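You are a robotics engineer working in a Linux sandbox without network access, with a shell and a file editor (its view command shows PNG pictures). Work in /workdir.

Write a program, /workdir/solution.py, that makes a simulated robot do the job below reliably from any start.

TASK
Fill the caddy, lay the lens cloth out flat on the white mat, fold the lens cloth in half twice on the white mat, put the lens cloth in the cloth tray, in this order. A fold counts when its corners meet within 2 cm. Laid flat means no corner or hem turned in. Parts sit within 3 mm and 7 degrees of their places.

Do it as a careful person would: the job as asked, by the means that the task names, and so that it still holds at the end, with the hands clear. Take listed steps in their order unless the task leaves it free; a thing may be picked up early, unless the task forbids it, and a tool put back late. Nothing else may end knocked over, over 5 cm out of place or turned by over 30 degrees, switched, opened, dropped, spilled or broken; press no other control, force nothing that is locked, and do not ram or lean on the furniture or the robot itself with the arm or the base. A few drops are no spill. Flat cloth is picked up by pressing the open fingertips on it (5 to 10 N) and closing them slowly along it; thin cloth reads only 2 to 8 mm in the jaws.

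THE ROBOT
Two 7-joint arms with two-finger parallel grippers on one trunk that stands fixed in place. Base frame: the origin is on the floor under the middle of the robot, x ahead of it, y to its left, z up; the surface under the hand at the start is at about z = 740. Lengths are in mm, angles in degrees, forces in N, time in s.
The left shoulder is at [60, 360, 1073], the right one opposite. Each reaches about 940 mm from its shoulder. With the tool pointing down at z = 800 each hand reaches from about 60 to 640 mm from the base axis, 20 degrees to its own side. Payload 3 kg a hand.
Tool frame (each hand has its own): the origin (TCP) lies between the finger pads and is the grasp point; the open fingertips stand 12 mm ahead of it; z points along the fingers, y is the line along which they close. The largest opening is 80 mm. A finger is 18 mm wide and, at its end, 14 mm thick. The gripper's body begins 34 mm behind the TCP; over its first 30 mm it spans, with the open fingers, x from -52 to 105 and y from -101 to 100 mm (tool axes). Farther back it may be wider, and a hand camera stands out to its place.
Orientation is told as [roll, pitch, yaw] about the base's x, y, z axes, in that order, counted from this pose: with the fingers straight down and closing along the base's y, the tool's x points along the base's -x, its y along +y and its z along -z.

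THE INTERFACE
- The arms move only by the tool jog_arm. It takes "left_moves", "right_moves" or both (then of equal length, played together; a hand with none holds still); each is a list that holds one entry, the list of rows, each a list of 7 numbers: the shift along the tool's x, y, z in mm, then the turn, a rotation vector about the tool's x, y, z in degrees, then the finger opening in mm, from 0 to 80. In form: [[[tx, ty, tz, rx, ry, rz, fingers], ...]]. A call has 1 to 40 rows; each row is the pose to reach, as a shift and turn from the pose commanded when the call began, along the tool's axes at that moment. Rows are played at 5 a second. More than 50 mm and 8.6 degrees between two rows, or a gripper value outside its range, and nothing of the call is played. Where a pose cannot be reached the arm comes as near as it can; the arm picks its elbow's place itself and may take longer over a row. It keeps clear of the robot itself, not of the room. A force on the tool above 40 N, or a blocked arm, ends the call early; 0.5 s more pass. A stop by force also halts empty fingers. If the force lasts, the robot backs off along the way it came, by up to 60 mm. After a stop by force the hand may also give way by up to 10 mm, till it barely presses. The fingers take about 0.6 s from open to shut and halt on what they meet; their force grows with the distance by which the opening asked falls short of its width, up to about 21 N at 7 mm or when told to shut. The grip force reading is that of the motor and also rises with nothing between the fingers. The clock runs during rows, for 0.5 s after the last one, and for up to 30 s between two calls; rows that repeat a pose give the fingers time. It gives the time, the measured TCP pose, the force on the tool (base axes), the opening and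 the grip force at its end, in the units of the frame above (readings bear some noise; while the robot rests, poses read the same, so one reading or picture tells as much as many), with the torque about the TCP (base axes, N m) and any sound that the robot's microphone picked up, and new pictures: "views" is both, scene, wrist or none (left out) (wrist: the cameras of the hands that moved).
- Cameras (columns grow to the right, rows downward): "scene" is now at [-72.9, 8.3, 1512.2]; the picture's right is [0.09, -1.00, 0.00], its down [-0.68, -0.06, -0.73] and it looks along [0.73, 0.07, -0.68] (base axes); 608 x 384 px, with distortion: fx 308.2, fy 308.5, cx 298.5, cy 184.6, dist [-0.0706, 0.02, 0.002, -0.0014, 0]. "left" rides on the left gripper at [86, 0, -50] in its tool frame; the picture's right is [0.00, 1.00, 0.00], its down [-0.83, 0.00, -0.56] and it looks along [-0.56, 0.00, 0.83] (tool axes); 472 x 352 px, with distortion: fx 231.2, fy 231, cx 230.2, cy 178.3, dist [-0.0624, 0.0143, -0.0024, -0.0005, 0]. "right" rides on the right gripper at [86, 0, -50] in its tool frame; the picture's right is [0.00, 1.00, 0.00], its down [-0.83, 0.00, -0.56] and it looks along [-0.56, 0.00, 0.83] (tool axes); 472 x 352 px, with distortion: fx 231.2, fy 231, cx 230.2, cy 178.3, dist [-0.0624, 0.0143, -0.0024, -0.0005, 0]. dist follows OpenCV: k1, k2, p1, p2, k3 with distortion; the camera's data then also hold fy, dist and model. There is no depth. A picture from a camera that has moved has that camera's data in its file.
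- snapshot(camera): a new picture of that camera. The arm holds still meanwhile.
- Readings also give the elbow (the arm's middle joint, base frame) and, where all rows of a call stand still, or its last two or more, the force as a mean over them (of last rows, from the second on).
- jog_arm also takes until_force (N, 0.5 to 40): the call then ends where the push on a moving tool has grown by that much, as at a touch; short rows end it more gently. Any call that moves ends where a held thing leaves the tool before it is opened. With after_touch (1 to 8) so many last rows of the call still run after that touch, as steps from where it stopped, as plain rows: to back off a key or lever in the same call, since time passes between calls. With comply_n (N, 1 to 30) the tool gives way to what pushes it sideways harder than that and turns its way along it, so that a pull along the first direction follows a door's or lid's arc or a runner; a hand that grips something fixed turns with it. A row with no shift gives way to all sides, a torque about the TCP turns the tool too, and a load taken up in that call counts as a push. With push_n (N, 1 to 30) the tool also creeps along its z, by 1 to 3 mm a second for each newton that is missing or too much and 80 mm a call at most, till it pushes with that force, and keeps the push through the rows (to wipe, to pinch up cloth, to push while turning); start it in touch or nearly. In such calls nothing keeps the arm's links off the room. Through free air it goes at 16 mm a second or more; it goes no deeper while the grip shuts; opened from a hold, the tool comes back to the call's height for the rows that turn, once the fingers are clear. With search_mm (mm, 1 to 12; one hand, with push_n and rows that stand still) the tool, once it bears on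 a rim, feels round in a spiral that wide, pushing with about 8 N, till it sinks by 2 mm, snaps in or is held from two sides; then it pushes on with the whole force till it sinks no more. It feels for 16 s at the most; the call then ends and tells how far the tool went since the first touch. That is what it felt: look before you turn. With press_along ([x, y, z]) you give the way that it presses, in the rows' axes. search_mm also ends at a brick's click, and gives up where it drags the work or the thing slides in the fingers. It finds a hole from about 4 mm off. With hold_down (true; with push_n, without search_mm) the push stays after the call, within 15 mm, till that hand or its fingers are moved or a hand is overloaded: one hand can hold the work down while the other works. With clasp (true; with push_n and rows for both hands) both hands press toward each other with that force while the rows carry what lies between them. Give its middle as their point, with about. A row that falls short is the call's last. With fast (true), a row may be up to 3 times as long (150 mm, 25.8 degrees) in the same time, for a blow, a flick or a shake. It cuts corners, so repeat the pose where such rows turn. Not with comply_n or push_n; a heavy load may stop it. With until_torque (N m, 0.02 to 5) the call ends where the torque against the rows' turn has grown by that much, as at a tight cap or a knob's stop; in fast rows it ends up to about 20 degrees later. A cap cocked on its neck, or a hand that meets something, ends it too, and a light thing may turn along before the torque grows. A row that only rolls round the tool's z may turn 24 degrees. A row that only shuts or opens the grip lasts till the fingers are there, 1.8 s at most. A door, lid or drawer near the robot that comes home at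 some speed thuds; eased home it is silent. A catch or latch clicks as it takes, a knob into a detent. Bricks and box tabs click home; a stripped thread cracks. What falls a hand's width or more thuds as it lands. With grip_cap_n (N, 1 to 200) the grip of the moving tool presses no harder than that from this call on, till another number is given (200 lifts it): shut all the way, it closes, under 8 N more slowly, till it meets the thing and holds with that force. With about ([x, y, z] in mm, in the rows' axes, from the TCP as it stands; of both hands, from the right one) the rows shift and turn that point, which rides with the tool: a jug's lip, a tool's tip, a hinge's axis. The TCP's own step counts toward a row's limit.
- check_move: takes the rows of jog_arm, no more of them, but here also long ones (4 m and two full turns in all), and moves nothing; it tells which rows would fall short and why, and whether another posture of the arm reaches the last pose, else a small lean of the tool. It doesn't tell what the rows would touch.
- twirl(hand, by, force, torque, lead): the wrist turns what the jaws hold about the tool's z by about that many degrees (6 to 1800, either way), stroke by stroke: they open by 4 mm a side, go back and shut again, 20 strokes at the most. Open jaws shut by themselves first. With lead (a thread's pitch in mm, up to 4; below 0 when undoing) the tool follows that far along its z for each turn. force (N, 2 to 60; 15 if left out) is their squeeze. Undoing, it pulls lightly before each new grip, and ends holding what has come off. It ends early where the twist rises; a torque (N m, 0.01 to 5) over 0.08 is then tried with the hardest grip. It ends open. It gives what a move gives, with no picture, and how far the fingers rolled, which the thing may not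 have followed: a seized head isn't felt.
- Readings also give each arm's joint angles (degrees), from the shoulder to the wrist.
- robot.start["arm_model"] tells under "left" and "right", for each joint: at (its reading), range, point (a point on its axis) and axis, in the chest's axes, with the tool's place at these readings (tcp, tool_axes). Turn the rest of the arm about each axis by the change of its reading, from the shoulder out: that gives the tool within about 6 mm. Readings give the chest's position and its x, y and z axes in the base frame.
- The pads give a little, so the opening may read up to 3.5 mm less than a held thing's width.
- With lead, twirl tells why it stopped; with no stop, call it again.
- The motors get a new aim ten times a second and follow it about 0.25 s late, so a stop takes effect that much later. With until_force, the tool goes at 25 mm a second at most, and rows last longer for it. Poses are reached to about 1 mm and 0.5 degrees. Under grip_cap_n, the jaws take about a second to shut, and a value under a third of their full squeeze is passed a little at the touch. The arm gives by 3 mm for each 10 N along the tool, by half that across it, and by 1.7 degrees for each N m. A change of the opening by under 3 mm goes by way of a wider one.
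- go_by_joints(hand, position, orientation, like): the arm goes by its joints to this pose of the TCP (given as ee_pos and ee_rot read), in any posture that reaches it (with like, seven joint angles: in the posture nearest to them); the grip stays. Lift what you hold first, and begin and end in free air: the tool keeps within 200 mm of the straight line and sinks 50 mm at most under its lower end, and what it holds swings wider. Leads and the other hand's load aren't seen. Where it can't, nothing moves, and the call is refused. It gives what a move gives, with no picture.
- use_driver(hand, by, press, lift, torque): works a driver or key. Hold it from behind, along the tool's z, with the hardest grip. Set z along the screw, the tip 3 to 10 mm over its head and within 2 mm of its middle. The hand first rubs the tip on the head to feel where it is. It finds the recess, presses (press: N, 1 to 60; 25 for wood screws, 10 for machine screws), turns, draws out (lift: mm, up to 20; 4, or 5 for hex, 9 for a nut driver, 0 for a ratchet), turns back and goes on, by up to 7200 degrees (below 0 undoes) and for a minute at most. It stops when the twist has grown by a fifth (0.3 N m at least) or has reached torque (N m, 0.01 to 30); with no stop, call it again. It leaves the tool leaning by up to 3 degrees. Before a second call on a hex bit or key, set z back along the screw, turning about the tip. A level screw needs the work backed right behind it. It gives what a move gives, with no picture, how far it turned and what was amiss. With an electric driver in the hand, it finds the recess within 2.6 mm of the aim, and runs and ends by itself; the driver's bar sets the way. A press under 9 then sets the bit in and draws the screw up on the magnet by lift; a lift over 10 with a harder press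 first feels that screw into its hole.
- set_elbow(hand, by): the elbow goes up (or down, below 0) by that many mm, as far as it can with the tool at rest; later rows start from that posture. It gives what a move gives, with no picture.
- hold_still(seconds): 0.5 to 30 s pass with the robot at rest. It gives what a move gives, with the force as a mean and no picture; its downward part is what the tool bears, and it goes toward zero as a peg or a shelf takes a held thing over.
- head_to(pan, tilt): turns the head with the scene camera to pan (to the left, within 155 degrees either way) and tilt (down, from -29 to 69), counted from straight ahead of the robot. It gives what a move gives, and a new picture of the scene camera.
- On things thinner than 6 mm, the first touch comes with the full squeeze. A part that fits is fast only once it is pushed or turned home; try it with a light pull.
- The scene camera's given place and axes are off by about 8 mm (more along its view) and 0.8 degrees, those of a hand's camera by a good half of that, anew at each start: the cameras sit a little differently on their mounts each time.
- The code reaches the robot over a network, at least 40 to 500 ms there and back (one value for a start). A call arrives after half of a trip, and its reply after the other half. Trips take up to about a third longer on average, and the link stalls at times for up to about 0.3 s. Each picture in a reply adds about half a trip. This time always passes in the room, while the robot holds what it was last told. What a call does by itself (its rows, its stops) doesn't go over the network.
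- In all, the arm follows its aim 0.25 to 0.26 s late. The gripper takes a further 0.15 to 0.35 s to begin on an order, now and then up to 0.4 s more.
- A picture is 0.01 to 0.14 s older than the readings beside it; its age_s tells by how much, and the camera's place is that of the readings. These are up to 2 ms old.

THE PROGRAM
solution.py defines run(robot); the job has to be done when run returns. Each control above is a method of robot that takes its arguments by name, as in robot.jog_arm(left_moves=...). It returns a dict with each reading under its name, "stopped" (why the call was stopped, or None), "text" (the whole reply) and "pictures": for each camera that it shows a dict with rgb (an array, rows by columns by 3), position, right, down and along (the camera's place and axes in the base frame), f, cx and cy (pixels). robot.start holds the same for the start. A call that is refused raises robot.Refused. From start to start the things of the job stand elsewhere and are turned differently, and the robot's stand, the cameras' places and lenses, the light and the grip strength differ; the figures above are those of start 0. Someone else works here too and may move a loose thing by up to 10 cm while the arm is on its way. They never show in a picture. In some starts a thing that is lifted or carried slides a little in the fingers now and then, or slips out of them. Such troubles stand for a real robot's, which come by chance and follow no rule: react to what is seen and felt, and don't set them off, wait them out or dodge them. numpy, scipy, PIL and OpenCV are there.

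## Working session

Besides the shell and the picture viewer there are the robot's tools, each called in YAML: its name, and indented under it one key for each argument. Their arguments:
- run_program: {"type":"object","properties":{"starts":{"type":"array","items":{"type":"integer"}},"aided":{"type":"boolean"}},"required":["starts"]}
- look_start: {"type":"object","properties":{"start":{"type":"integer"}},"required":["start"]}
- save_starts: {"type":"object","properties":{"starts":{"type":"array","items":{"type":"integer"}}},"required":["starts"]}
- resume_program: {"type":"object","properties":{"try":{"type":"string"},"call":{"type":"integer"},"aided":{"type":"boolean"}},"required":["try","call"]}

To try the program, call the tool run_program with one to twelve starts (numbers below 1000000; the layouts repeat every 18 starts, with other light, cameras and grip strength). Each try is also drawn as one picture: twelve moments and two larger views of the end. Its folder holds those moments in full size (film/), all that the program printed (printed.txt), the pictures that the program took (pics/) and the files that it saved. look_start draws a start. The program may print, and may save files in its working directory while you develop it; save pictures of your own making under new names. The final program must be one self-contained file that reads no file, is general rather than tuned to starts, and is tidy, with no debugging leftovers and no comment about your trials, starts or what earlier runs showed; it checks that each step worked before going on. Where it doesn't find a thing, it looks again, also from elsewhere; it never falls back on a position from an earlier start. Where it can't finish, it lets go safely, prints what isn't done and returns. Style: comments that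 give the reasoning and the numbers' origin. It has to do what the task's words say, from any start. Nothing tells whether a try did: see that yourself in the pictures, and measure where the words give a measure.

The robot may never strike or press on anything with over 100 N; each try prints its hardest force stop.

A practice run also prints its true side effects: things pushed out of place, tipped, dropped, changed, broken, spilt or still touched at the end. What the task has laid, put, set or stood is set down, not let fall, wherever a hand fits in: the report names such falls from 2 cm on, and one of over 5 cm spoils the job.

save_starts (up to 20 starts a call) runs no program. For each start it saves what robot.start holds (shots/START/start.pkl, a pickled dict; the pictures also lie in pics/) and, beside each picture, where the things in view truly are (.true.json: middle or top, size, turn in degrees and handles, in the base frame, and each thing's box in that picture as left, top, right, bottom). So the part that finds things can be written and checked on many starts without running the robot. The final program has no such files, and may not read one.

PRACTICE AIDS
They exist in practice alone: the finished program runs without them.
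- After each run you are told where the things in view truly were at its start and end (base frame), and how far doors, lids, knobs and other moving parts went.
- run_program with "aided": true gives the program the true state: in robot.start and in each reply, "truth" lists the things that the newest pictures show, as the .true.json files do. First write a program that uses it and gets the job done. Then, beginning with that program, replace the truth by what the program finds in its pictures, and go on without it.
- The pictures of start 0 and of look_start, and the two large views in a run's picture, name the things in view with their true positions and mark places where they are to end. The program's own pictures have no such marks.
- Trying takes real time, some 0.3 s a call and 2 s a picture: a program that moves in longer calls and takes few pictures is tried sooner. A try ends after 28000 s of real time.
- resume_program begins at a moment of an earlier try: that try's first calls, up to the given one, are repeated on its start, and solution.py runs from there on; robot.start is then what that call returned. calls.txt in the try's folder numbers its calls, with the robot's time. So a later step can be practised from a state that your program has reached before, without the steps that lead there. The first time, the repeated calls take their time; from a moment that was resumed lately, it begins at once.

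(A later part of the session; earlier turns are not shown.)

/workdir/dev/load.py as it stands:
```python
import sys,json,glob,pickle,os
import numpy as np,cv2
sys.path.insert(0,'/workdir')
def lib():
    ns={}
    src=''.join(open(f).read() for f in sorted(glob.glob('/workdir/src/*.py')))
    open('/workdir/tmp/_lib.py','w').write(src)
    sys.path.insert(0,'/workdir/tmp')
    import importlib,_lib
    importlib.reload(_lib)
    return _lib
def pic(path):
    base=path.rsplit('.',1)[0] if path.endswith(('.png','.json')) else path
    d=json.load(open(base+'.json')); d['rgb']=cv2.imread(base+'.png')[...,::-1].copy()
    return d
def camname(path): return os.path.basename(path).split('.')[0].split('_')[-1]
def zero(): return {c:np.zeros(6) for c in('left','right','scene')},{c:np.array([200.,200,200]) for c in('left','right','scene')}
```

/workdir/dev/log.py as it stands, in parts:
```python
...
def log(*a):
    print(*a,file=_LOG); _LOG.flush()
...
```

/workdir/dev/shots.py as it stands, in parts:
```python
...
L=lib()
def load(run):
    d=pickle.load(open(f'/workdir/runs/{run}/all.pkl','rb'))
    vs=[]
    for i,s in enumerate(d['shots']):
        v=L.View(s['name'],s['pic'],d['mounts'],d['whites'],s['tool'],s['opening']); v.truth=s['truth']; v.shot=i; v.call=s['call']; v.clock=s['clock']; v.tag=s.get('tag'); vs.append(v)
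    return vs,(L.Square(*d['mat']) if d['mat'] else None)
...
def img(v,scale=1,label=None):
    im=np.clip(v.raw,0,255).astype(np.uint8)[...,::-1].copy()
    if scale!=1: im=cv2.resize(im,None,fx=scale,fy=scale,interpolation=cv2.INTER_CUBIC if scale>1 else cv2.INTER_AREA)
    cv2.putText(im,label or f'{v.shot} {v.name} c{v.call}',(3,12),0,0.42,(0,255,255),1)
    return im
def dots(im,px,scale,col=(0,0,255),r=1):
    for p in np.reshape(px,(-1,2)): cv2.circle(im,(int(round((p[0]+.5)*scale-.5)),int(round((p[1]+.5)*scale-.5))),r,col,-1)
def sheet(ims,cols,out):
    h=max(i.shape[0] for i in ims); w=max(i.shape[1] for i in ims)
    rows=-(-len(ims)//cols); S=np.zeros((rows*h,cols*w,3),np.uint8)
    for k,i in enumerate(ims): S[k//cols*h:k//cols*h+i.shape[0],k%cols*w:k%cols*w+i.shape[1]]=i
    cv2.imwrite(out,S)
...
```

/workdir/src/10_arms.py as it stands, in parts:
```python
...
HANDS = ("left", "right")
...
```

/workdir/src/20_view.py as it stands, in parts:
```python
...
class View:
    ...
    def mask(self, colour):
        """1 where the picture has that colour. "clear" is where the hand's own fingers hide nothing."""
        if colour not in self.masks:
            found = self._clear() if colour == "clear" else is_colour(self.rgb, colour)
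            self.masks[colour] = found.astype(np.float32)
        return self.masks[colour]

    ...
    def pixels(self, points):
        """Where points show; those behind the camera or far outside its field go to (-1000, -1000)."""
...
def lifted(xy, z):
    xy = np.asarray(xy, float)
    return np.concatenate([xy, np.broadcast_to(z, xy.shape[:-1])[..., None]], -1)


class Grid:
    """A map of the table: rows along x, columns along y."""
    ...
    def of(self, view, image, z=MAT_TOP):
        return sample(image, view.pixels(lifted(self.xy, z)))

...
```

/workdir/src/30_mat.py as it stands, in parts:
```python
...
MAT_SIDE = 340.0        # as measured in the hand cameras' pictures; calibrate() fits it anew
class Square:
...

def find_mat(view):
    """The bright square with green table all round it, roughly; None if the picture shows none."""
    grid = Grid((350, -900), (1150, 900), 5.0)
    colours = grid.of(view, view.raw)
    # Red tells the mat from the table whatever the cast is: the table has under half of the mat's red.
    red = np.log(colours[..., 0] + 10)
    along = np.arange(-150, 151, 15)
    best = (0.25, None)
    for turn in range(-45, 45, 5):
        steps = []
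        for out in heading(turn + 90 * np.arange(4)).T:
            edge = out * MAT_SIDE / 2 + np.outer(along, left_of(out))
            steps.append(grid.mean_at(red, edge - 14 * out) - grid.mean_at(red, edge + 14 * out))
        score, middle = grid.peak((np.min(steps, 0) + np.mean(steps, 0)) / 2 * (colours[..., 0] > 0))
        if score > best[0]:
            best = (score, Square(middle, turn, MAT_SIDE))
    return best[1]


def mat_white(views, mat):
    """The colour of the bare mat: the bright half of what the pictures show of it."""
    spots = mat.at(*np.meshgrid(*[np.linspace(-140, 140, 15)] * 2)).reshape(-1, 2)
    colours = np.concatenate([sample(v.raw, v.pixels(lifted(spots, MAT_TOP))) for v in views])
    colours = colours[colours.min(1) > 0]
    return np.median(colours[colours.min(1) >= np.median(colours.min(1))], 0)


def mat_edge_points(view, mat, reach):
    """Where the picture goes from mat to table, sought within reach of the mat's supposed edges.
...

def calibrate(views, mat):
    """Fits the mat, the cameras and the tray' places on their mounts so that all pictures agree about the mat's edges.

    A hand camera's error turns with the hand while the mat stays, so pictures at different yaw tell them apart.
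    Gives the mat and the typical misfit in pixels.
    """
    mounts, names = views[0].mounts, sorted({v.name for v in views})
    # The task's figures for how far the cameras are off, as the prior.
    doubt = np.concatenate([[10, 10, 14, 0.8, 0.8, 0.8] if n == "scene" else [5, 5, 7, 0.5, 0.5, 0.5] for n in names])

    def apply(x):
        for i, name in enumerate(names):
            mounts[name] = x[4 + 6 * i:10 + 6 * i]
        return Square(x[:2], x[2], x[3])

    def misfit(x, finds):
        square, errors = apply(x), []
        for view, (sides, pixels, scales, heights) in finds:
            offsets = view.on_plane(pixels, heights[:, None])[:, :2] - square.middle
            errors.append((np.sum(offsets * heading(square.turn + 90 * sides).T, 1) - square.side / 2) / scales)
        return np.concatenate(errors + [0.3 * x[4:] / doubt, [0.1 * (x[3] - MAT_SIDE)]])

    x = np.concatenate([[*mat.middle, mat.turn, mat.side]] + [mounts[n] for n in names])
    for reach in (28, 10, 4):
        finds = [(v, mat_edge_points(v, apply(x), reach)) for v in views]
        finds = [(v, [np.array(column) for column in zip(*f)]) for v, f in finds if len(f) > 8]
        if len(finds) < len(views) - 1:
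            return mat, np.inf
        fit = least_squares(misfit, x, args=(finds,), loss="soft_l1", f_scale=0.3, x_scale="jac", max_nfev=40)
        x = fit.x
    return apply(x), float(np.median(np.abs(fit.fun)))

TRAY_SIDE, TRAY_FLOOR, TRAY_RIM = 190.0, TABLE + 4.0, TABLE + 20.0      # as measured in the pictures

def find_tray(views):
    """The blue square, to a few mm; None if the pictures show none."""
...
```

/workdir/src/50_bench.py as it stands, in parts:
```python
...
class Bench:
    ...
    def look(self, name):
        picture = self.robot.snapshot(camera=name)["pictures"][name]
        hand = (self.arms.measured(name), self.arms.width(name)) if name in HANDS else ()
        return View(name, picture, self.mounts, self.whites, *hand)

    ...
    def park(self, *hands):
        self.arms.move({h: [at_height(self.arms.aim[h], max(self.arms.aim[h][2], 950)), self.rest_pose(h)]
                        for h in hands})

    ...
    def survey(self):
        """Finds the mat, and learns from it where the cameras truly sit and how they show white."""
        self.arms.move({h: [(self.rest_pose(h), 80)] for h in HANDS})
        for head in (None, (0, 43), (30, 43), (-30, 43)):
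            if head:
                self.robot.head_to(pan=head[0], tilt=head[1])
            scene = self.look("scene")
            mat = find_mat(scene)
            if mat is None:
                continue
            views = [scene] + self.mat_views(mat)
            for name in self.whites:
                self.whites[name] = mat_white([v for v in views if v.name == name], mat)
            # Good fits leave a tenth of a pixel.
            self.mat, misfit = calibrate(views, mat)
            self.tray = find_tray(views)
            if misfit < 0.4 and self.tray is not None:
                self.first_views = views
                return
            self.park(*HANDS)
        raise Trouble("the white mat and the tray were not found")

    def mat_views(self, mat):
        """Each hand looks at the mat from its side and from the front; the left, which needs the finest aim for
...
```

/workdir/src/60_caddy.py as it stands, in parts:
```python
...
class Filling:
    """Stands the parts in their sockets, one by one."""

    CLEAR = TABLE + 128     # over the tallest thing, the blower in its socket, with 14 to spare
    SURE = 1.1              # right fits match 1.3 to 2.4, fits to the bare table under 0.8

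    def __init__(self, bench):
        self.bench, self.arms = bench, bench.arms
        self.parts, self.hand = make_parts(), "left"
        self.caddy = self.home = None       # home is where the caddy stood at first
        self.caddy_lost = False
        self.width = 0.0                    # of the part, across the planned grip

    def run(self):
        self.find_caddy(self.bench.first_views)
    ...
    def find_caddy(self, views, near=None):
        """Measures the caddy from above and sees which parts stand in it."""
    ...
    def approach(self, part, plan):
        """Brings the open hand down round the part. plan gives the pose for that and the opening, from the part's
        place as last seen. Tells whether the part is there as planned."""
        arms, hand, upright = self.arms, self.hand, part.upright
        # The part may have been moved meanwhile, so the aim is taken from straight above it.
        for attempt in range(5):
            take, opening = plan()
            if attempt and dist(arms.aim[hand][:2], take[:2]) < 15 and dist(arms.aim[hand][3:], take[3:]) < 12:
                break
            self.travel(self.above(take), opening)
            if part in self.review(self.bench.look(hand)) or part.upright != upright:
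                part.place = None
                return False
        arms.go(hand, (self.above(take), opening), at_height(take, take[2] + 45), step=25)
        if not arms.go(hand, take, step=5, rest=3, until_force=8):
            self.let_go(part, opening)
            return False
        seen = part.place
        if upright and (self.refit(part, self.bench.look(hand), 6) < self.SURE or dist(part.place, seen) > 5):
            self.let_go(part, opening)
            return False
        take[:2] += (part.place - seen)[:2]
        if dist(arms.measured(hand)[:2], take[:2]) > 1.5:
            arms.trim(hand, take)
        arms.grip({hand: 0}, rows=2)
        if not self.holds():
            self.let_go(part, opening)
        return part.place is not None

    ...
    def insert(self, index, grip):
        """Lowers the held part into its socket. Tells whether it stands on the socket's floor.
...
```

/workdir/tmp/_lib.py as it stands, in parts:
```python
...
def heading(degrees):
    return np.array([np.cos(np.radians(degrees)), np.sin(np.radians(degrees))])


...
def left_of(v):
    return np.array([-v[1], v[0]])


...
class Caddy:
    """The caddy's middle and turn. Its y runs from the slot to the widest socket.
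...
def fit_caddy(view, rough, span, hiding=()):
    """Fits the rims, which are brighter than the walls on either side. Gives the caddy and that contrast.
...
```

run_program:
  starts: [1,2,3,8,13,16]
  aided: true

```text
start 1: the program ran to its end; ended at 163 s after 92 calls; force stops 0; side effects: none; picture: runs/023_start1/film.png
truly, at the start (base frame, mm): air blower middle [585.0, 291.0, 794.0], turned -29.0 degrees; fluid bottle middle [756.0, 276.0, 782.0], turned 165.0 degrees; swab tube middle [618.0, 166.0, 780.0], turned 29.0 degrees; dust brush middle [587.0, 12.0, 773.0], turned -112.0 degrees; tissue pack middle [678.0, 201.0, 770.0], turned -48.0 degrees; lens cloth middle [607.0, -513.0, 756.0], its own corners [[699.0, -506.0, 741.0], [651.0, -594.0, 741.0], [576.0, -590.0, 741.0], [525.0, -395.0, 738.0]], 33% lying open; white mat top [740.0, -200.0, 742.0], turned -90.0 degrees; clean tray top [943.0, -471.0, 744.0], turned -73.0 degrees; caddy middle [810.0, 115.0, 752.0], turned -90.0 degrees
truly, at the end (base frame, mm): air blower middle [808.0, 207.0, 802.0], turned -29.0 degrees; fluid bottle middle [809.0, 152.0, 790.0], turned -76.0 degrees; swab tube middle [808.0, 106.0, 788.0], turned 29.0 degrees; dust brush middle [808.0, 62.0, 781.0], turned -109.0 degrees; tissue pack middle [808.0, 20.0, 778.0], turned 0.0 degrees; lens cloth middle [607.0, -513.0, 756.0], its own corners [[699.0, -506.0, 741.0], [651.0, -594.0, 741.0], [576.0, -590.0, 741.0], [525.0, -395.0, 738.0]], 33% lying open; white mat top [740.0, -200.0, 742.0], turned -90.0 degrees; clean tray top [943.0, -471.0, 744.0], turned -73.0 degrees; caddy middle [808.0, 115.0, 752.0], turned -90.0 degrees; leaflet middle [1080.0, 10.0, 873.0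], turned -83.0 degrees
filled
207

start 2: the program ran to its end; ended at 164 s after 88 calls; force stops 0; side effects: none; picture: runs/023_start2/film.png
truly, at the start (base frame, mm): air blower middle [714.0, 406.0, 794.0], turned 121.0 degrees; fluid bottle middle [716.0, 522.0, 782.0], turned -25.0 degrees; swab tube middle [568.0, 359.0, 780.0], turned -107.0 degrees; dust brush middle [699.0, 295.0, 773.0], turned 11.0 degrees; tissue pack middle [689.0, 217.0, 772.0], turned 107.0 degrees; lens cloth middle [609.0, -196.0, 764.0], its own corners [[689.0, -186.0, 741.0], [662.0, -259.0, 741.0], [588.0, -286.0, 749.0], [614.0, -101.0, 741.0]], 22% lying open; white mat top [740.0, 100.0, 742.0], turned -90.0 degrees; clean tray top [918.0, -220.0, 744.0], turned -67.0 degrees; caddy middle [810.0, 415.0, 752.0], turned -90.0 degrees
truly, at the end (base frame, mm): air blower middle [810.0, 507.0, 802.0], turned 121.0 degrees; fluid bottle middle [809.0, 453.0, 790.0], turned 20.0 degrees; swab tube middle [809.0, 407.0, 788.0], turned -107.0 degrees; dust brush middle [809.0, 363.0, 781.0], turned 28.0 degrees; tissue pack middle [808.0, 321.0, 778.0], turned 180.0 degrees; lens cloth middle [609.0, -196.0, 764.0], its own corners [[689.0, -186.0, 741.0], [662.0, -259.0, 741.0], [588.0, -286.0, 749.0], [614.0, -101.0, 741.0]], 22% lying open; white mat top [740.0, 100.0, 742.0], turned -90.0 degrees; clean tray top [918.0, -220.0, 744.0], turned -67.0 degrees; caddy middle [809.0, 415.0, 752.0], turned -90.0 degrees; leaflet middle [1105.0, 174.0, 873.0], turned -88.0 degrees
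filled
195

start 3: the program ran to its end; ended at 187 s after 116 calls; force stops 0; side effects: none; picture: runs/023_start3/film.png
truly, at the start (base frame, mm): air blower middle [641.0, 382.0, 795.0], turned -2.0 degrees; fluid bottle middle [738.0, 602.0, 782.0], turned -110.0 degrees; swab tube middle [682.0, 479.0, 780.0], turned 5.0 degrees; dust brush middle [744.0, 401.0, 773.0], turned -40.0 degrees; tissue pack middle [574.0, 432.0, 770.0], turned 60.0 degrees; lens cloth middle [578.0, -101.0, 754.0], its own corners [[684.0, -131.0, 741.0], [614.0, -177.0, 740.0], [546.0, -177.0, 741.0], [555.0, -40.0, 761.0]], 33% lying open; white mat top [740.0, 200.0, 742.0], turned -90.0 degrees; clean tray top [893.0, -94.0, 744.0], turned -97.0 degrees; cloth tray middle [893.0, -94.0, 750.0], turned -97.0 degrees
truly, at the end (base frame, mm): air blower middle [641.0, 382.0, 795.0], turned -2.0 degrees; fluid bottle middle [738.0, 602.0, 782.0], turned -110.0 degrees; swab tube middle [682.0, 479.0, 780.0], turned 5.0 degrees; dust brush middle [744.0, 401.0, 773.0], turned -40.0 degrees; tissue pack middle [574.0, 432.0, 770.0], turned 60.0 degrees; lens cloth middle [578.0, -101.0, 754.0], its own corners [[684.0, -131.0, 741.0], [614.0, -177.0, 740.0], [546.0, -177.0, 741.0], [555.0, -40.0, 761.0]], 33% lying open; white mat top [740.0, 200.0, 742.0], turned -90.0 degrees; clean tray top [893.0, -94.0, 744.0], turned -97.0 degrees; caddy middle [810.0, 515.0, 752.0], turned -90.0 degrees; leaflet middle [1033.0, 364.0, 873.0], turned -73.0 degrees
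TROUBLE the air blower is not in the caddy
205

start 8: the program ran to its end; ended at 144 s after 86 calls; force stops 0; side effects: none; picture: runs/023_start8/film.png
truly, at the start (base frame, mm): air blower middle [601.0, 465.0, 794.0], turned 105.0 degrees; fluid bottle middle [686.0, 206.0, 784.0], turned 173.0 degrees; swab tube middle [743.0, 206.0, 782.0], turned -7.0 degrees; dust brush middle [746.0, 309.0, 773.0], turned -22.0 degrees; tissue pack middle [614.0, 349.0, 770.0], turned -118.0 degrees; lens cloth middle [613.0, -206.0, 763.0], its own corners [[687.0, -214.0, 741.0], [629.0, -279.0, 741.0], [556.0, -291.0, 764.0], [655.0, -108.0, 741.0]], 24% lying open; white mat top [740.0, 100.0, 742.0], turned -90.0 degrees; clean tray top [931.0, -208.0, 744.0], turned -86.0 degrees
truly, at the end (base frame, mm): air blower middle [810.0, 507.0, 802.0], turned 105.0 degrees; fluid bottle middle [810.0, 452.0, 790.0], turned -142.0 degrees; swab tube middle [810.0, 405.0, 788.0], turned -7.0 degrees; dust brush middle [810.0, 362.0, 781.0], turned -18.0 degrees; tissue pack middle [809.0, 320.0, 778.0], turned -180.0 degrees; lens cloth middle [613.0, -206.0, 763.0], its own corners [[687.0, -214.0, 741.0], [629.0, -279.0, 741.0], [556.0, -291.0, 764.0], [655.0, -108.0, 741.0]], 24% lying open; white mat top [740.0, 100.0, 742.0], turned -90.0 degrees; clean tray top [931.0, -208.0, 744.0], turned -86.0 degrees; caddy middle [809.0, 414.0, 752.0], turned -90.0 degrees; leaflet middle [1045.0, 179.0, 873.0], turned -72.0 degrees
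filled
171

start 13: the program ran to its end; ended at 169 s after 97 calls; force stops 0; side effects: none; picture: runs/023_start13/film.png
truly, at the start (base frame, mm): air blower middle [583.0, 677.0, 794.0], turned -127.0 degrees; fluid bottle middle [741.0, 503.0, 782.0], turned -174.0 degrees; swab tube middle [674.0, 491.0, 780.0], turned -142.0 degrees; dust brush middle [605.0, 539.0, 773.0], turned -141.0 degrees; tissue pack middle [674.0, 548.0, 770.0], turned -6.0 degrees; lens cloth middle [558.0, -72.0, 748.0], its own corners [[652.0, -91.0, 741.0], [598.0, -146.0, 740.0], [528.0, -136.0, 692.0], [517.0, 63.0, 727.0]], 30% lying open; white mat top [740.0, 250.0, 742.0], turned -90.0 degrees; clean tray top [836.0, -68.0, 744.0], turned -88.0 degrees; cloth tray middle [836.0, -68.0, 750.0], turned -88.0 degrees; caddy middle [810.0, 565.0, 752.0], turned -90.0 degrees
truly, at the end (base frame, mm): air blower middle [810.0, 658.0, 802.0], turned -128.0 degrees; fluid bottle middle [809.0, 604.0, 790.0], turned 35.0 degrees; swab tube middle [809.0, 556.0, 788.0], turned -143.0 degrees; dust brush middle [809.0, 512.0, 781.0], turned -126.0 degrees; tissue pack middle [809.0, 471.0, 778.0], turned 0.0 degrees; lens cloth middle [558.0, -72.0, 748.0], its own corners [[652.0, -91.0, 741.0], [598.0, -146.0, 740.0], [528.0, -136.0, 692.0], [517.0, 63.0, 727.0]], 30% lying open; white mat top [740.0, 250.0, 742.0], turned -90.0 degrees; clean tray top [836.0, -68.0, 744.0], turned -88.0 degrees; caddy middle [809.0, 565.0, 752.0], turned -90.0 degrees; leaflet middle [1084.0, 438.0, 873.0], turned -93.0 degrees
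filled
207

start 16: the program ran to its end; ended at 61 s after 32 calls; force stops 0; side effects: none; picture: runs/023_start16/film.png
truly, at the start (base frame, mm): air blower middle [692.0, 411.0, 794.0], turned -64.0 degrees; fluid bottle middle [668.0, 549.0, 782.0], turned -121.0 degrees; swab tube middle [655.0, 301.0, 780.0], turned 85.0 degrees; dust brush middle [741.0, 160.0, 775.0], turned 176.0 degrees; tissue pack middle [695.0, 341.0, 770.0], turned -177.0 degrees; lens cloth middle [609.0, -225.0, 757.0], its own corners [[692.0, -250.0, 741.0], [596.0, -316.0, 752.0], [563.0, -292.0, 741.0], [581.0, -95.0, 764.0]], 33% lying open; white mat top [740.0, 100.0, 742.0], turned -90.0 degrees; clean tray top [851.0, -208.0, 744.0], turned -90.0 degrees; caddy middle [810.0, 415.0, 752.0], turned -90.0 degrees
truly, at the end (base frame, mm): air blower middle [692.0, 411.0, 794.0], turned -64.0 degrees; fluid bottle middle [668.0, 549.0, 782.0], turned -121.0 degrees; swab tube middle [655.0, 301.0, 780.0], turned 85.0 degrees; dust brush middle [741.0, 160.0, 775.0], turned 176.0 degrees; tissue pack middle [695.0, 341.0, 770.0], turned -177.0 degrees; lens cloth middle [609.0, -225.0, 757.0], its own corners [[692.0, -250.0, 741.0], [596.0, -316.0, 752.0], [563.0, -292.0, 741.0], [581.0, -95.0, 764.0]], 33% lying open; white mat top [740.0, 100.0, 742.0], turned -90.0 degrees; clean tray top [851.0, -208.0, 744.0], turned -90.0 degrees; caddy middle [810.0, 415.0, 752.0], turned -90.0 degrees
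TROUBLE the caddy was not found
69
```

```bash
cd /workdir; head -30 runs/023_start3/log.txt | cut -c1-230; echo ......; cat runs/023_start16/log.txt | cut -c1-230 | head; python3 dev/shots.py /tmp/a.png 3 0.8 023_start16:6-11
```

```text
  confirm shot 6 0 False (0.43, 0.52)
  confirm shot 6 1 False (0.60, 0.54)
  confirm shot 6 2 False (0.48, 0.52)
  confirm shot 6 3 False (0.52, 0.51)
  confirm shot 6 4 False (0.68, 0.47)
  caddy [810.1, 515.6] 0.00 0.17 [False, False, False, False, False]
  seek air blower [0, 1, 2, 3, 4, 5] 1.69 [640.8, 380.1, 794.0] [0.0, 0.0, 1.0] true ([641.0, 382.0, 795.0], 4)
  seek fluid bottle [0, 1, 2, 3, 4, 5] 1.91 [738.7, 602.0, 782.0] [0.0, 0.0, 1.0] true ([738.0, 602.0, 782.0], 0)
  seek swab tube [0, 1, 2, 3, 4, 5] 2.45 [682.8, 479.1, 780.0] [0.0, 0.0, 1.0] true ([682.0, 479.0, 780.0], 0)
  seek dust brush [0, 1, 2, 3, 4, 5] 1.65 [744.6, 401.1, 773.0] [0.0, 0.0, 1.0] true ([744.0, 401.0, 773.0], 0)
  seek tissue pack [0, 1, 2, 3, 4, 5] 1.77 [573.7, 431.6, 770.0] [0.0, 0.0, 1.0] true ([574.0, 432.0, 770.0], 0)
[22s c12] plan(0) -> ([640.8, 380.1, 828.0, 0.0, 10.0, 0.0], 28)
[27s c14] refit(air blower, left) -> 1.27
[27s c14] refit(fluid bottle, left) -> 1.75
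[27s c14] refit(swab tube, left) -> 1.97
[27s c14] refit(dust brush, left) -> 1.59
[27s c14] refit(tissue pack, left) -> 1.89
[27s c14] plan(0) -> ([641.8, 380.5, 828.0, 0.0, 10.0, 0.0], 28)
[32s c17] refit(air blower, left, 6) -> 1.07
[35s c19] approach(air blower, <function Filling.transfer.<locals>.<lambda> at 0x7f01ae03ba) -> False
  seek air blower [9] 1.66 [642.2, 381.3, 794.0] [0.0, 0.0, 1.0] true ([641.0, 382.0, 795.0], 4)
  seek air blower [10, 11] 1.65 [643.0, 382.1, 794.0] [0.0, 0.0, 1.0] true ([641.0, 382.0, 795.0], 4)
[44s c25] search(air blower) -> None
[44s c25] plan(0) -> ([643.0, 382.1, 828.0, 0.0, 10.0, 0.0], 28)
[48s c27] refit(air blower, left) -> 1.38
[48s c27] refit(fluid bottle, left) -> 1.80
[48s c27] refit(swab tube, left) -> 2.00
[48s c27] refit(dust brush, left) -> 1.82
[48s c27] plan(0) -> ([642.6, 381.9, 828.0, 0.0, 10.0, 0.0], 28)
[53s c30] refit(air blower, left, 6) -> 1.05
......
```

View /tmp/a.png

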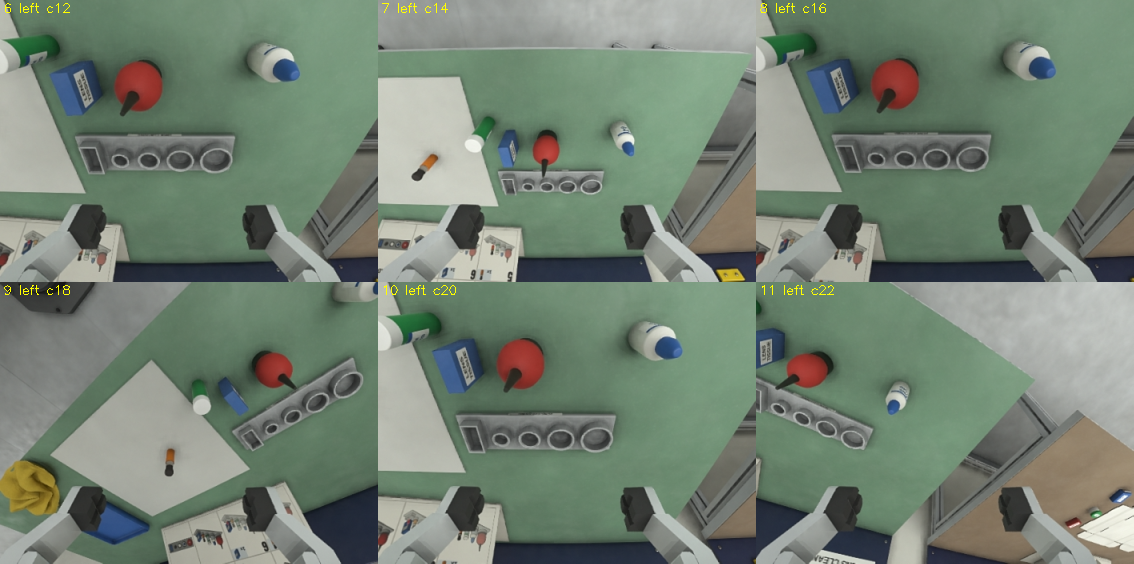

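```bash
cd /workdir; cat > /tmp/t.py <<'E'
import sys; sys.path.insert(0,'/workdir/dev')
from shots import *
vs,mat=load('023_start16')
r=L.find_caddy(vs[:6],mat); print(r.middle,r.turn)
for i in (6,8,10):
    c,k=L.fit_caddy(vs[i],r,18); print(i,c.middle,c.turn,k)
    c,k=L.fit_caddy(vs[i],L.Caddy([810,415],0),6); print(i,c.middle,c.turn,k)
E
python3 /tmp/t.py; python3 dev/shots.py /tmp/a.png 2 1 023_start3:7,8
```

```text
[780. 452.] 6.0
6 [796.7 437.9] -173.6 0.035272400826215744
6 [804.  408.2] -2.0 0.03687768056988716
8 [796.3 437.6] -173.6 0.03407924994826317
8 [803.9 407.4] 2.1999999999999886 0.037407927215099335
10 [795.8 437.4] -173.60000000000002 0.03306437283754349
10 [805.6 407.6] 1.0 0.0337483212351799
```

View /tmp/a.png

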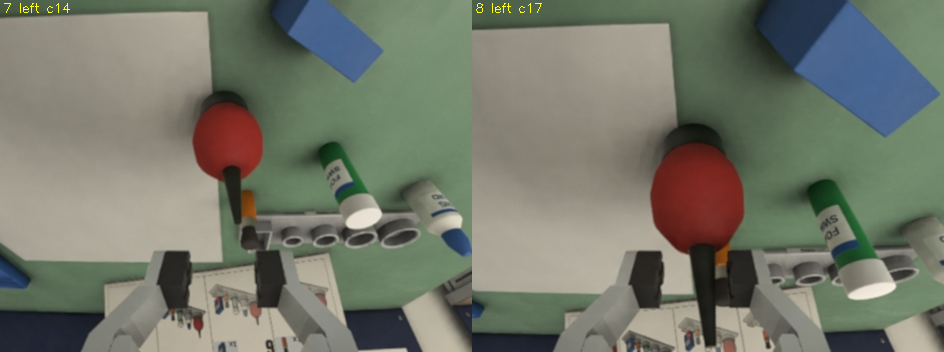

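```bash
cd /workdir; cat > /tmp/t.py <<'E'
import sys; sys.path.insert(0,'/workdir/dev')
from shots import *
vs,mat=load('023_start16')
print(mat.middle,mat.turn,mat.side,{k:np.round(v,1) for k,v in vs[0].mounts.items()},vs[0].whites)
ims=[]
for v in vs[:6]:
    im=img(v,1); 
    for s in range(4):
        out=L.heading(mat.turn+90*s); pts=mat.middle+out*mat.side/2+np.outer(np.linspace(-170,170,20),L.left_of(out))
        dots(im,v.pixels(L.lifted(pts,742)),1)
    ims.append(cv2.resize(im,(400,290)))
sheet(ims,3,'/tmp/a.png')
E
python3 /tmp/t.py
```

```text
[747.31039843 132.36699333] 7.279362026904515 339.9251108843663 {'left': array([-25.5, -18.8, -15. ,  -0.4,   4.5,  -6.2]), 'right': array([-38.8,  36.2,  19.4,  -0. ,   4.5,  -5.9]), 'scene': array([ 75.9, -12.5,  16.4,   0.3,  -4.2,  -5. ])} {'left': array([186.32031, 188.6875 , 178.34375], dtype=float32), 'right': array([184.80176, 187.11328, 177.28711], dtype=float32), 'scene': array([185.05371, 188.85547, 184.28223], dtype=float32)}
```

View /tmp/a.png

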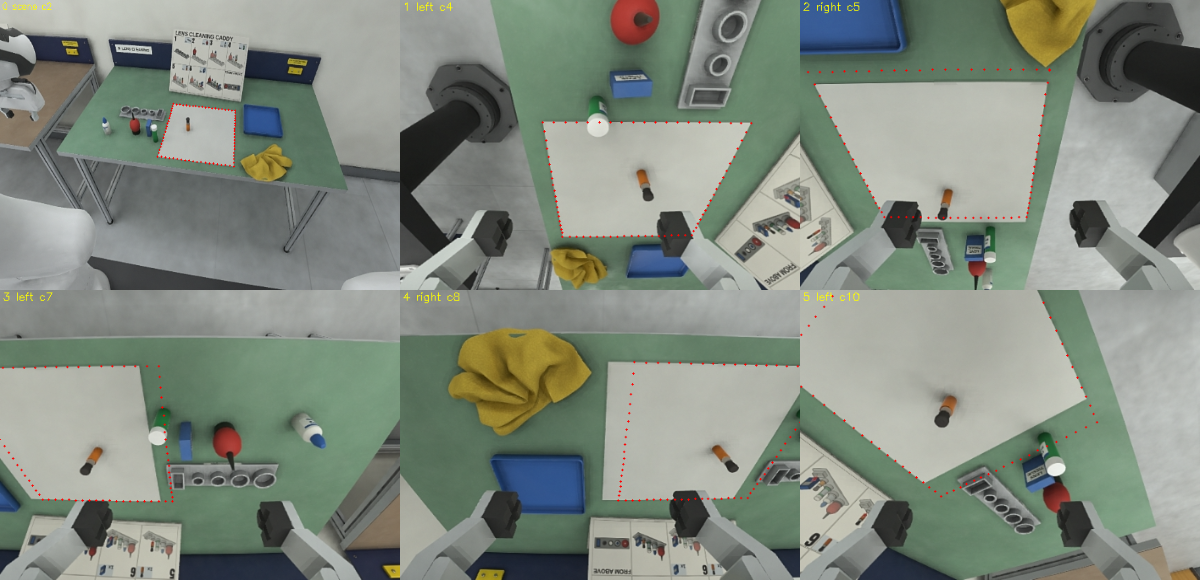

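```bash
cd /workdir; python3 - <<'E'
p='src/30_mat.py'; s=open(p).read()
old=s[s.index('def find_mat(view):'):s.index('    along = np.arange(-150')]
new='''def find_mat(views):
    """The bright square with green table all round it, roughly; None if the pictures show none."""
    grid = Grid((350, -900), (1150, 900), 5.0)
    shown = sum(grid.of(v, v.mask("clear")) for v in views)
    # Red tells the mat from the table whatever the cast is: the table has under half of the mat's red.
    red = sum(grid.of(v, np.log(v.raw[..., 0] + 10) * v.mask("clear")) for v in views) / np.maximum(shown, 1)
'''
s=s.replace(old,new).replace('(colours[..., 0] > 0))','(shown > 0.9))')
s=s.replace('''    best = (0.25, None)
''','''    red[shown < 0.9] = np.median(red[shown >= 0.9])
    best = (0.25, None)
''')
s=s.replace('''def calibrate(views, mat):
    """Fits the mat, the cameras and the tray' places on their mounts so that all pictures agree about the mat's edges.

    A hand camera's error turns with the hand while the mat stays, so pictures at different yaw tell them apart.
    Gives the mat and the typical misfit in pixels.
    """
''','''def calibrate(views, rough):
    """Fits the mat and the cameras' places on their mounts so that all pictures agree about the mat's edges.

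    A hand camera's error turns with the hand while the mat stays, so pictures at different yaw tell them apart.
    rough[name] is where that camera seems to show the mat. Gives the mat, or None if the fit is poor.
    """
''')
old=s[s.index('    x = np.concatenate([[*mat.middle'):s.index('TRAY_SIDE, TRAY_FLOOR')]
new='''    x = np.concatenate([[*rough["left"].middle, rough["left"].turn, MAT_SIDE], np.zeros(len(doubt))])
    for reach in (25, 12, 6, 4):
        mat = apply(x)
        finds = [(v, mat_edge_points(v, rough[v.name] if reach > 20 else mat, reach)) for v in views]
        finds = [(v, [np.array(column) for column in zip(*f)]) for v, f in finds if len(f) > 8]
        if len(finds) < len(views) - 1:
            break
        fit = least_squares(misfit, x, args=(finds,), loss="soft_l1", f_scale=0.3, x_scale="jac", max_nfev=40)
        x = fit.x
    else:
        # Good fits leave a tenth of a pixel, and no camera much farther off than the task says.
        if np.median(np.abs(fit.fun)) < 0.4 and np.all(np.abs(x[4:]) < 4 * doubt):
            return apply(x)
    apply(0 * x)
    return None


'''
s=s.replace(old,new)
open(p,'w').write(s)
p='src/50_bench.py'; s=open(p).read()
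old=s[s.index('            mat = find_mat(scene)'):s.index('            self.park(*HANDS)')]
new='''            from_head = find_mat([scene])
            if from_head is None:
                continue
            views = [scene] + self.mat_views(from_head)
            from_hands = find_mat(views[1:])
            if from_hands is not None:
                for name in self.whites:
                    self.whites[name] = mat_white([v for v in views if v.name == name], from_hands)
                self.mat = calibrate(views, {"scene": from_head, "left": from_hands, "right": from_hands})
                self.tray = find_tray(views)
                if self.mat is not None and self.tray is not None:
                    self.first_views = views
                    return
'''
s=s.replace(old,new)
open(p,'w').write(s)
p='src/60_caddy.py'; s=open(p).read()
s=s.replace('''self.bench.look(hand), 6) < self.SURE or''','''self.bench.look(hand), 6) < self.NEAR or''')
s=s.replace('''fits to the bare table under 0.8
''','''fits to the bare table under 0.8
    NEAR = 0.9              # from as near as the grip, a lean of a few degrees costs that much of the match
''')
open(p,'w').write(s)
E
cat dev/load.py; cat > /tmp/t.py <<'E'
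import sys,glob,os,time; sys.path.insert(0,'/workdir/dev')
from shots import *
for f in sorted(glob.glob('/workdir/runs/0*/all.pkl')):
    run=f.split('/')[-2]
    if run[:3] in('021','022'): continue
    try: vs,mat=load(run)
    except Exception as e: continue
    if len(vs)<6 or vs[0].name!='scene': continue
    for k in vs[0].mounts: vs[0].mounts[k]=np.zeros(6)
    h=L.find_mat(vs[:1]); a=L.find_mat(vs[1:6]); m=L.calibrate(vs[:6],dict(scene=h,left=a,right=a))
    d=np.array([[5,5,7,.5,.5,.5]]*2+[[10,10,14,.8,.8,.8]])
    print(run,h.middle,h.turn,a.middle,a.turn,m and np.round([*m.middle,m.turn,m.side],1),np.round(np.abs(np.array([vs[0].mounts[k] for k in('left','right','scene')])/d).max(1),1))
E
python3 /tmp/t.py
```

```text
import sys,json,glob,pickle,os
import numpy as np,cv2
sys.path.insert(0,'/workdir')
def lib():
    ns={}
    src=''.join(open(f).read() for f in sorted(glob.glob('/workdir/src/*.py')))
    open('/workdir/tmp/_lib.py','w').write(src)
    sys.path.insert(0,'/workdir/tmp')
    import importlib,_lib
    importlib.reload(_lib)
    return _lib
def pic(path):
    base=path.rsplit('.',1)[0] if path.endswith(('.png','.json')) else path
    d=json.load(open(base+'.json')); d['rgb']=cv2.imread(base+'.png')[...,::-1].copy()
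    return d
def camname(path): return os.path.basename(path).split('.')[0].split('_')[-1]
def zero(): return {c:np.zeros(6) for c in('left','right','scene')},{c:np.array([200.,200,200]) for c in('left','right','scene')}
017_start0 [755. 120.] 0.0 [740.  95.] 0.0 [739.7  99.9  -0.  339.6] [0.5 0.9 1.4]
017_start5 [730. 205.] 0.0 [745. 200.] 0.0 [739.7 199.6  -0.  339.3] [0.6 1.1 0.6]
018_start1 [ 740. -215.] 0.0 [ 745. -210.] 0.0 [ 739.5 -199.2    0.   339.1] [1.  0.9 0.4]
018_start13 [750. 255.] 0.0 [745. 255.] 0.0 [740.1 250.5   0.  339.5] [0.6 0.7 0.8]
018_start2 [725. 110.] 0.0 [740. 105.] 0.0 [ 7.396e+02  1.001e+02 -1.000e-01  3.395e+02] [1.3 0.9 1.5]
018_start3 [740. 195.] 0.0 [745. 195.] 0.0 [740.  200.2  -0.  339.5] [1.1 0.5 1.4]
018_start4 [735. 205.] 0.0 [740. 200.] 0.0 [739.5 199.8  -0.  339.3] [1.1 0.9 0.9]
018_start5 [730. 205.] 0.0 [745. 200.] 0.0 [739.7 199.7  -0.  339.4] [0.7 1.1 0.6]
018_start6 [750. 190.] 0.0 [740. 200.] 0.0 [739.9 200.3   0.  339.4] [1.1 0.7 0.5]
018_start7 [755. 205.] 0.0 [745. 195.] 0.0 [739.9 199.8   0.  339.1] [1.3 0.8 1.4]
018_start8 [710.  85.] 0.0 [735.  90.] 0.0 [ 7.393e+02  9.970e+01 -1.000e-01  3.395e+02] [0.8 1.6 1.4]
018_start9 [735. 220.] 0.0 [735. 195.] 0.0 [ 7.396e+02  1.993e+02 -1.000e-01  3.392e+02] [0.5 1.1 1. ]
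020_start1 [ 740. -215.] 0.0 [ 745. -210.] 0.0 [ 739.5 -199.2    0.   339.4] [0.9 0.9 0.4]
020_start2 [725. 110.] 0.0 [740. 110.] 0.0 [739.6 100.1  -0.  339.4] [1.4 0.9 1.5]
020_start28 [750. 115.] 0.0 [745.  95.] 0.0 [740.   99.8  -0.  339.7] [1.1 0.5 0.7]
020_start29 [755. 105.] 0.0 [740. 100.] 0.0 [ 7.396e+02  9.950e+01 -1.000e-01  3.397e+02] [0.9 1.5 1.6]
020_start30 [770. 120.] 0.0 [740. 110.] 0.0 [739.6 100.   -0.  339.3] [0.8 0.9 1. ]
020_start32 [760. 225.] 0.0 [735. 205.] 0.0 [739.4 200.2   0.  339.5] [0.8 0.9 0.5]
020_start33 [740. 100.] 0.0 [735.  95.] 0.0 [739.6 100.    0.  339.3] [0.8 0.8 0.7]
020_start4 [735. 205.] 0.0 [740. 200.] 0.0 [739.5 199.8  -0.  339.4] [1.1 0.9 0.9]
020_start7 [755. 205.] 0.0 [745. 195.] 0.0 [739.9 199.8   0.  339.2] [1.2 0.8 1.4]
020_start8 [710.  85.] 0.0 [740.  90.] 0.0 [ 7.393e+02  9.980e+01 -1.000e-01  3.394e+02] [0.8 1.6 1.4]
023_start1 [ 740. -215.] 0.0 [ 745. -210.] 0.0 [ 739.5 -199.4    0.   339.4] [0.8 0.9 0.4]
023_start13 [750. 255.] 0.0 [745. 255.] 0.0 [740.  250.4  -0.  339.5] [0.6 0.6 0.7]
023_start16 [730. 130.] 0.0 [740. 100.] 0.0 [739.3 100.5  -0.  339.3] [1.2 0.6 1.1]
023_start2 [725. 110.] 0.0 [740. 105.] 0.0 [739.7 100.1  -0.  339.4] [1.4 0.9 1.5]
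023_start3 [740. 195.] 0.0 [745. 195.] 0.0 [740.1 200.1  -0.  339.5] [1.1 0.4 1.4]
023_start8 [710.  85.] 0.0 [740.  90.] 0.0 [739.4  99.9  -0.  339.4] [0.9 1.5 1.4]
```

```bash
cd /workdir; cat dev/explib.py; cat dev/e4.py; nproc; python3 -c "
import json;d=json.load(open('shots/0/pics/000_scene.true.json'));print([t for t in (d if isinstance(d,list) else d.get('things',d)) if 'cloth' in str(t)][:2])" | cut -c1-900
```

```text
import numpy as np, cv2, pickle, time
from scipy.spatial.transform import Rotation as Rot
R0=np.diag([-1.,1.,-1.])
def ori(roll=0,pitch=0,yaw=0):
    return Rot.from_euler('xyz',[roll,pitch,yaw],degrees=True).as_matrix()@R0
class Bot:
    def __init__(s,robot):
        s.r=robot; s.last=robot.start; s.grip={h:80. for h in('left','right')}; s.n=0; s.log=[]
    def pose(s,h):
        return np.array(s.last[h+'_ee_pos'],float),ori(*s.last[h+'_ee_rot'])
    def rows(s,h,wps,step=40,astep=8):
        p0,Rb=s.pose(h); p,R=p0,Rb; out=[]; g=s.grip[h]
        for w in wps:
            q=np.array(w[0],float); Q=R if w[1] is None else w[1]
            if len(w)>2 and w[2] is not None: g=w[2]
            rv=Rot.from_matrix(R.T@Q).as_rotvec()
            n=max(1,int(np.ceil(max(np.linalg.norm(q-p)/step,np.degrees(np.linalg.norm(rv))/astep))))
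            for i in range(1,n+1):
                pi=p+(q-p)*i/n; Ri=R@Rot.from_rotvec(rv*i/n).as_matrix()
                out.append([*(Rb.T@(pi-p0)),*Rot.from_matrix(Rb.T@Ri).as_rotvec(degrees=True),g])
            p,R=q,Q
        s.grip[h]=g
        return [[float(v) for v in r] for r in out]
    def go(s,h,*wps,step=40,astep=8,**kw):
        rows=s.rows(h,wps,step,astep)
        s.last=s.r.jog_arm(**{h+'_moves':[rows]},**kw)
        p,_=s.pose(h)
        print(f"t={s.last['clock']:.1f} {h} want {np.round(wps[-1][0],1)} at {p} rot {s.last[h+'_ee_rot']} w {s.last[h+'_gripper_width']} F {s.last[h+'_force']} stop {s.last['stopped']} j {s.last[h+'_joint angles']}")
        return s.last
    def snap(s,c,name=None):
        r=s.r.snapshot(camera=c); s.n+=1
        pickle.dump(r,open(f'{name or s.n}_{c}.pkl','wb'))
        return r
    def cloth(s,r=None):
        r=r or s.r.snapshot(camera='scene')
        for t in r.get('truth',[]):
            if t['name']=='lens cloth':
                print('   CLOTH',t['centre'],'own',t['own_corners'],'top',t['top_z'],'open',t['lies_open'],{k:v for k,v in t.items() if k not in('name','centre','own_corners','top_z','lies_open','box','corners')}); return t
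    def hold(s,h,g,n=4,**kw):
        s.grip[h]=g
        s.last=s.r.jog_arm(**{h+'_moves':[[[0,0,0,0,0,0,g]]*n]},**kw)
        print(f"t={s.last['clock']:.1f} {h} grip {g} at {s.last[h+'_ee_pos']} w {s.last[h+'_gripper_width']} gf {s.last[h+'_grasp_force']} F {s.last[h+'_force']} stop {s.last['stopped']}")
    def go2(s,L,Rr,step=40,astep=8,**kw):
        st={h:s.pose(h) for h in('left','right')}; cur=dict(st); out={'left':[],'right':[]}
        for wl,wr in zip(L,Rr):
            seg={}; n=1
            for h,w in(('left',wl),('right',wr)):
                p,R=cur[h]; q=np.array(w[0],float); Q=R if w[1] is None else w[1]
                if len(w)>2 and w[2] is not None: s.grip[h]=w[2]
                rv=Rot.from_matrix(R.T@Q).as_rotvec(); seg[h]=(p,R,q,rv); cur[h]=(q,Q)
                n=max(n,int(np.ceil(max(np.linalg.norm(q-p)/step,np.degrees(np.linalg.norm(rv))/astep))))
            for h,(p,R,q,rv) in seg.items():
                p0,Rb=st[h]
                for i in range(1,n+1):
                    pi=p+(q-p)*i/n; Ri=R@Rot.from_rotvec(rv*i/n).as_matrix()
                    out[h].append([float(v) for v in (*(Rb.T@(pi-p0)),*Rot.from_matrix(Rb.T@Ri).as_rotvec(degrees=True),s.grip[h])])
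        s.last=s.r.jog_arm(left_moves=[out['left']],right_moves=[out['right']],**kw)
        for h,w in(('left',L[-1]),('right',Rr[-1])):
            print(f"t={s.last['clock']:.1f} {h} want {np.round(w[0],1)} at {s.last[h+'_ee_pos']} rot {s.last[h+'_ee_rot']} w {s.last[h+'_gripper_width']} F {s.last[h+'_force']} stop {s.last['stopped']} j {np.round(s.last[h+'_joint angles'])}")
def lean(yaw,out=0,side=0):
    # tool yawed, then fingers swung toward +x by out and toward +y by side
    return Rot.from_euler('yx',[-out,side],degrees=True).as_matrix()@ori(yaw=yaw)
def pinch(b,h,xy,R,w,F,rate=4,lift=50,z0=768,w1=None):
    b.go(h,([*xy,z0+25],R,w),([*xy,z0],R,w))
    b.go(h,([*xy,742],R),step=4,until_force=3)
    gs=[w,w,w]+list(np.arange(w-rate,0,-rate))+[0,0,0]
    b.last=b.r.jog_arm(**{h+'_moves':[[[0,0,0,0,0,0,float(g)] for g in gs]]},push_n=F); b.grip[h]=0
    print('PINCH',xy,w,F,rate,'->',b.last[h+'_ee_pos'],'w',b.last[h+'_gripper_width'],b.last[h+'_force'],b.last['stopped'])
    b.snap(h)
    b.go(h,([*xy,756+lift],R),step=20)
    return b.cloth(b.snap(h))
def run(robot):
    r=robot.hold_still(seconds=0.5); robot.start=r
    A=Arms(robot); h='left'; A.opening[h]=0
    over=pose((809.0,553.2),820.6,105,(-2.6,9.7))
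    A.go(h,over,step=10,rest=3); print('at',fmt(A.measured(h)-over)); A.trim(h,over); print('trim',fmt(A.measured(h)-over))
    for hop in np.concatenate([[(0,0)],circle(1.7,6)]):
        A.go(h,at_height(A.aim[h],over[2]),shifted(over,*hop),step=10,rest=1); a=A.measured(h)-over
        A.go(h,shifted(over,*hop,-22),step=2,until_force=3)
        print(fmt(hop),'top',fmt(a),'end',fmt(A.measured(h)-over),A.reply['left_force'],A.reply['left_torque'])
    print(A.reply['text'][:300])
2
[{'name': 'lens cloth', 'centre': [636.0, -218.0, 760.0], 'corners': [[579.0, -133.0, 749.0], [585.0, -267.0, 764.0], [651.0, -304.0, 744.0], [717.0, -208.0, 753.0]], 'top_z': 802.0, 'own_corners': [[706.0, -206.0, 741.0], [669.0, -293.0, 753.0], [651.0, -304.0, 744.0], [641.0, -154.0, 741.0]], 'lies_open': 0.22, 'box': [356, 194, 405, 224]}, {'name': 'cloth tray', 'centre': [850.0, -239.0, 750.0], 'size': [190.0, 190.0, 20.0], 'yaw': -83.0, 'tilt': 0, 'foot_top_z': [740.0, 760.0], 'box': [353, 155, 411, 190]}]
```

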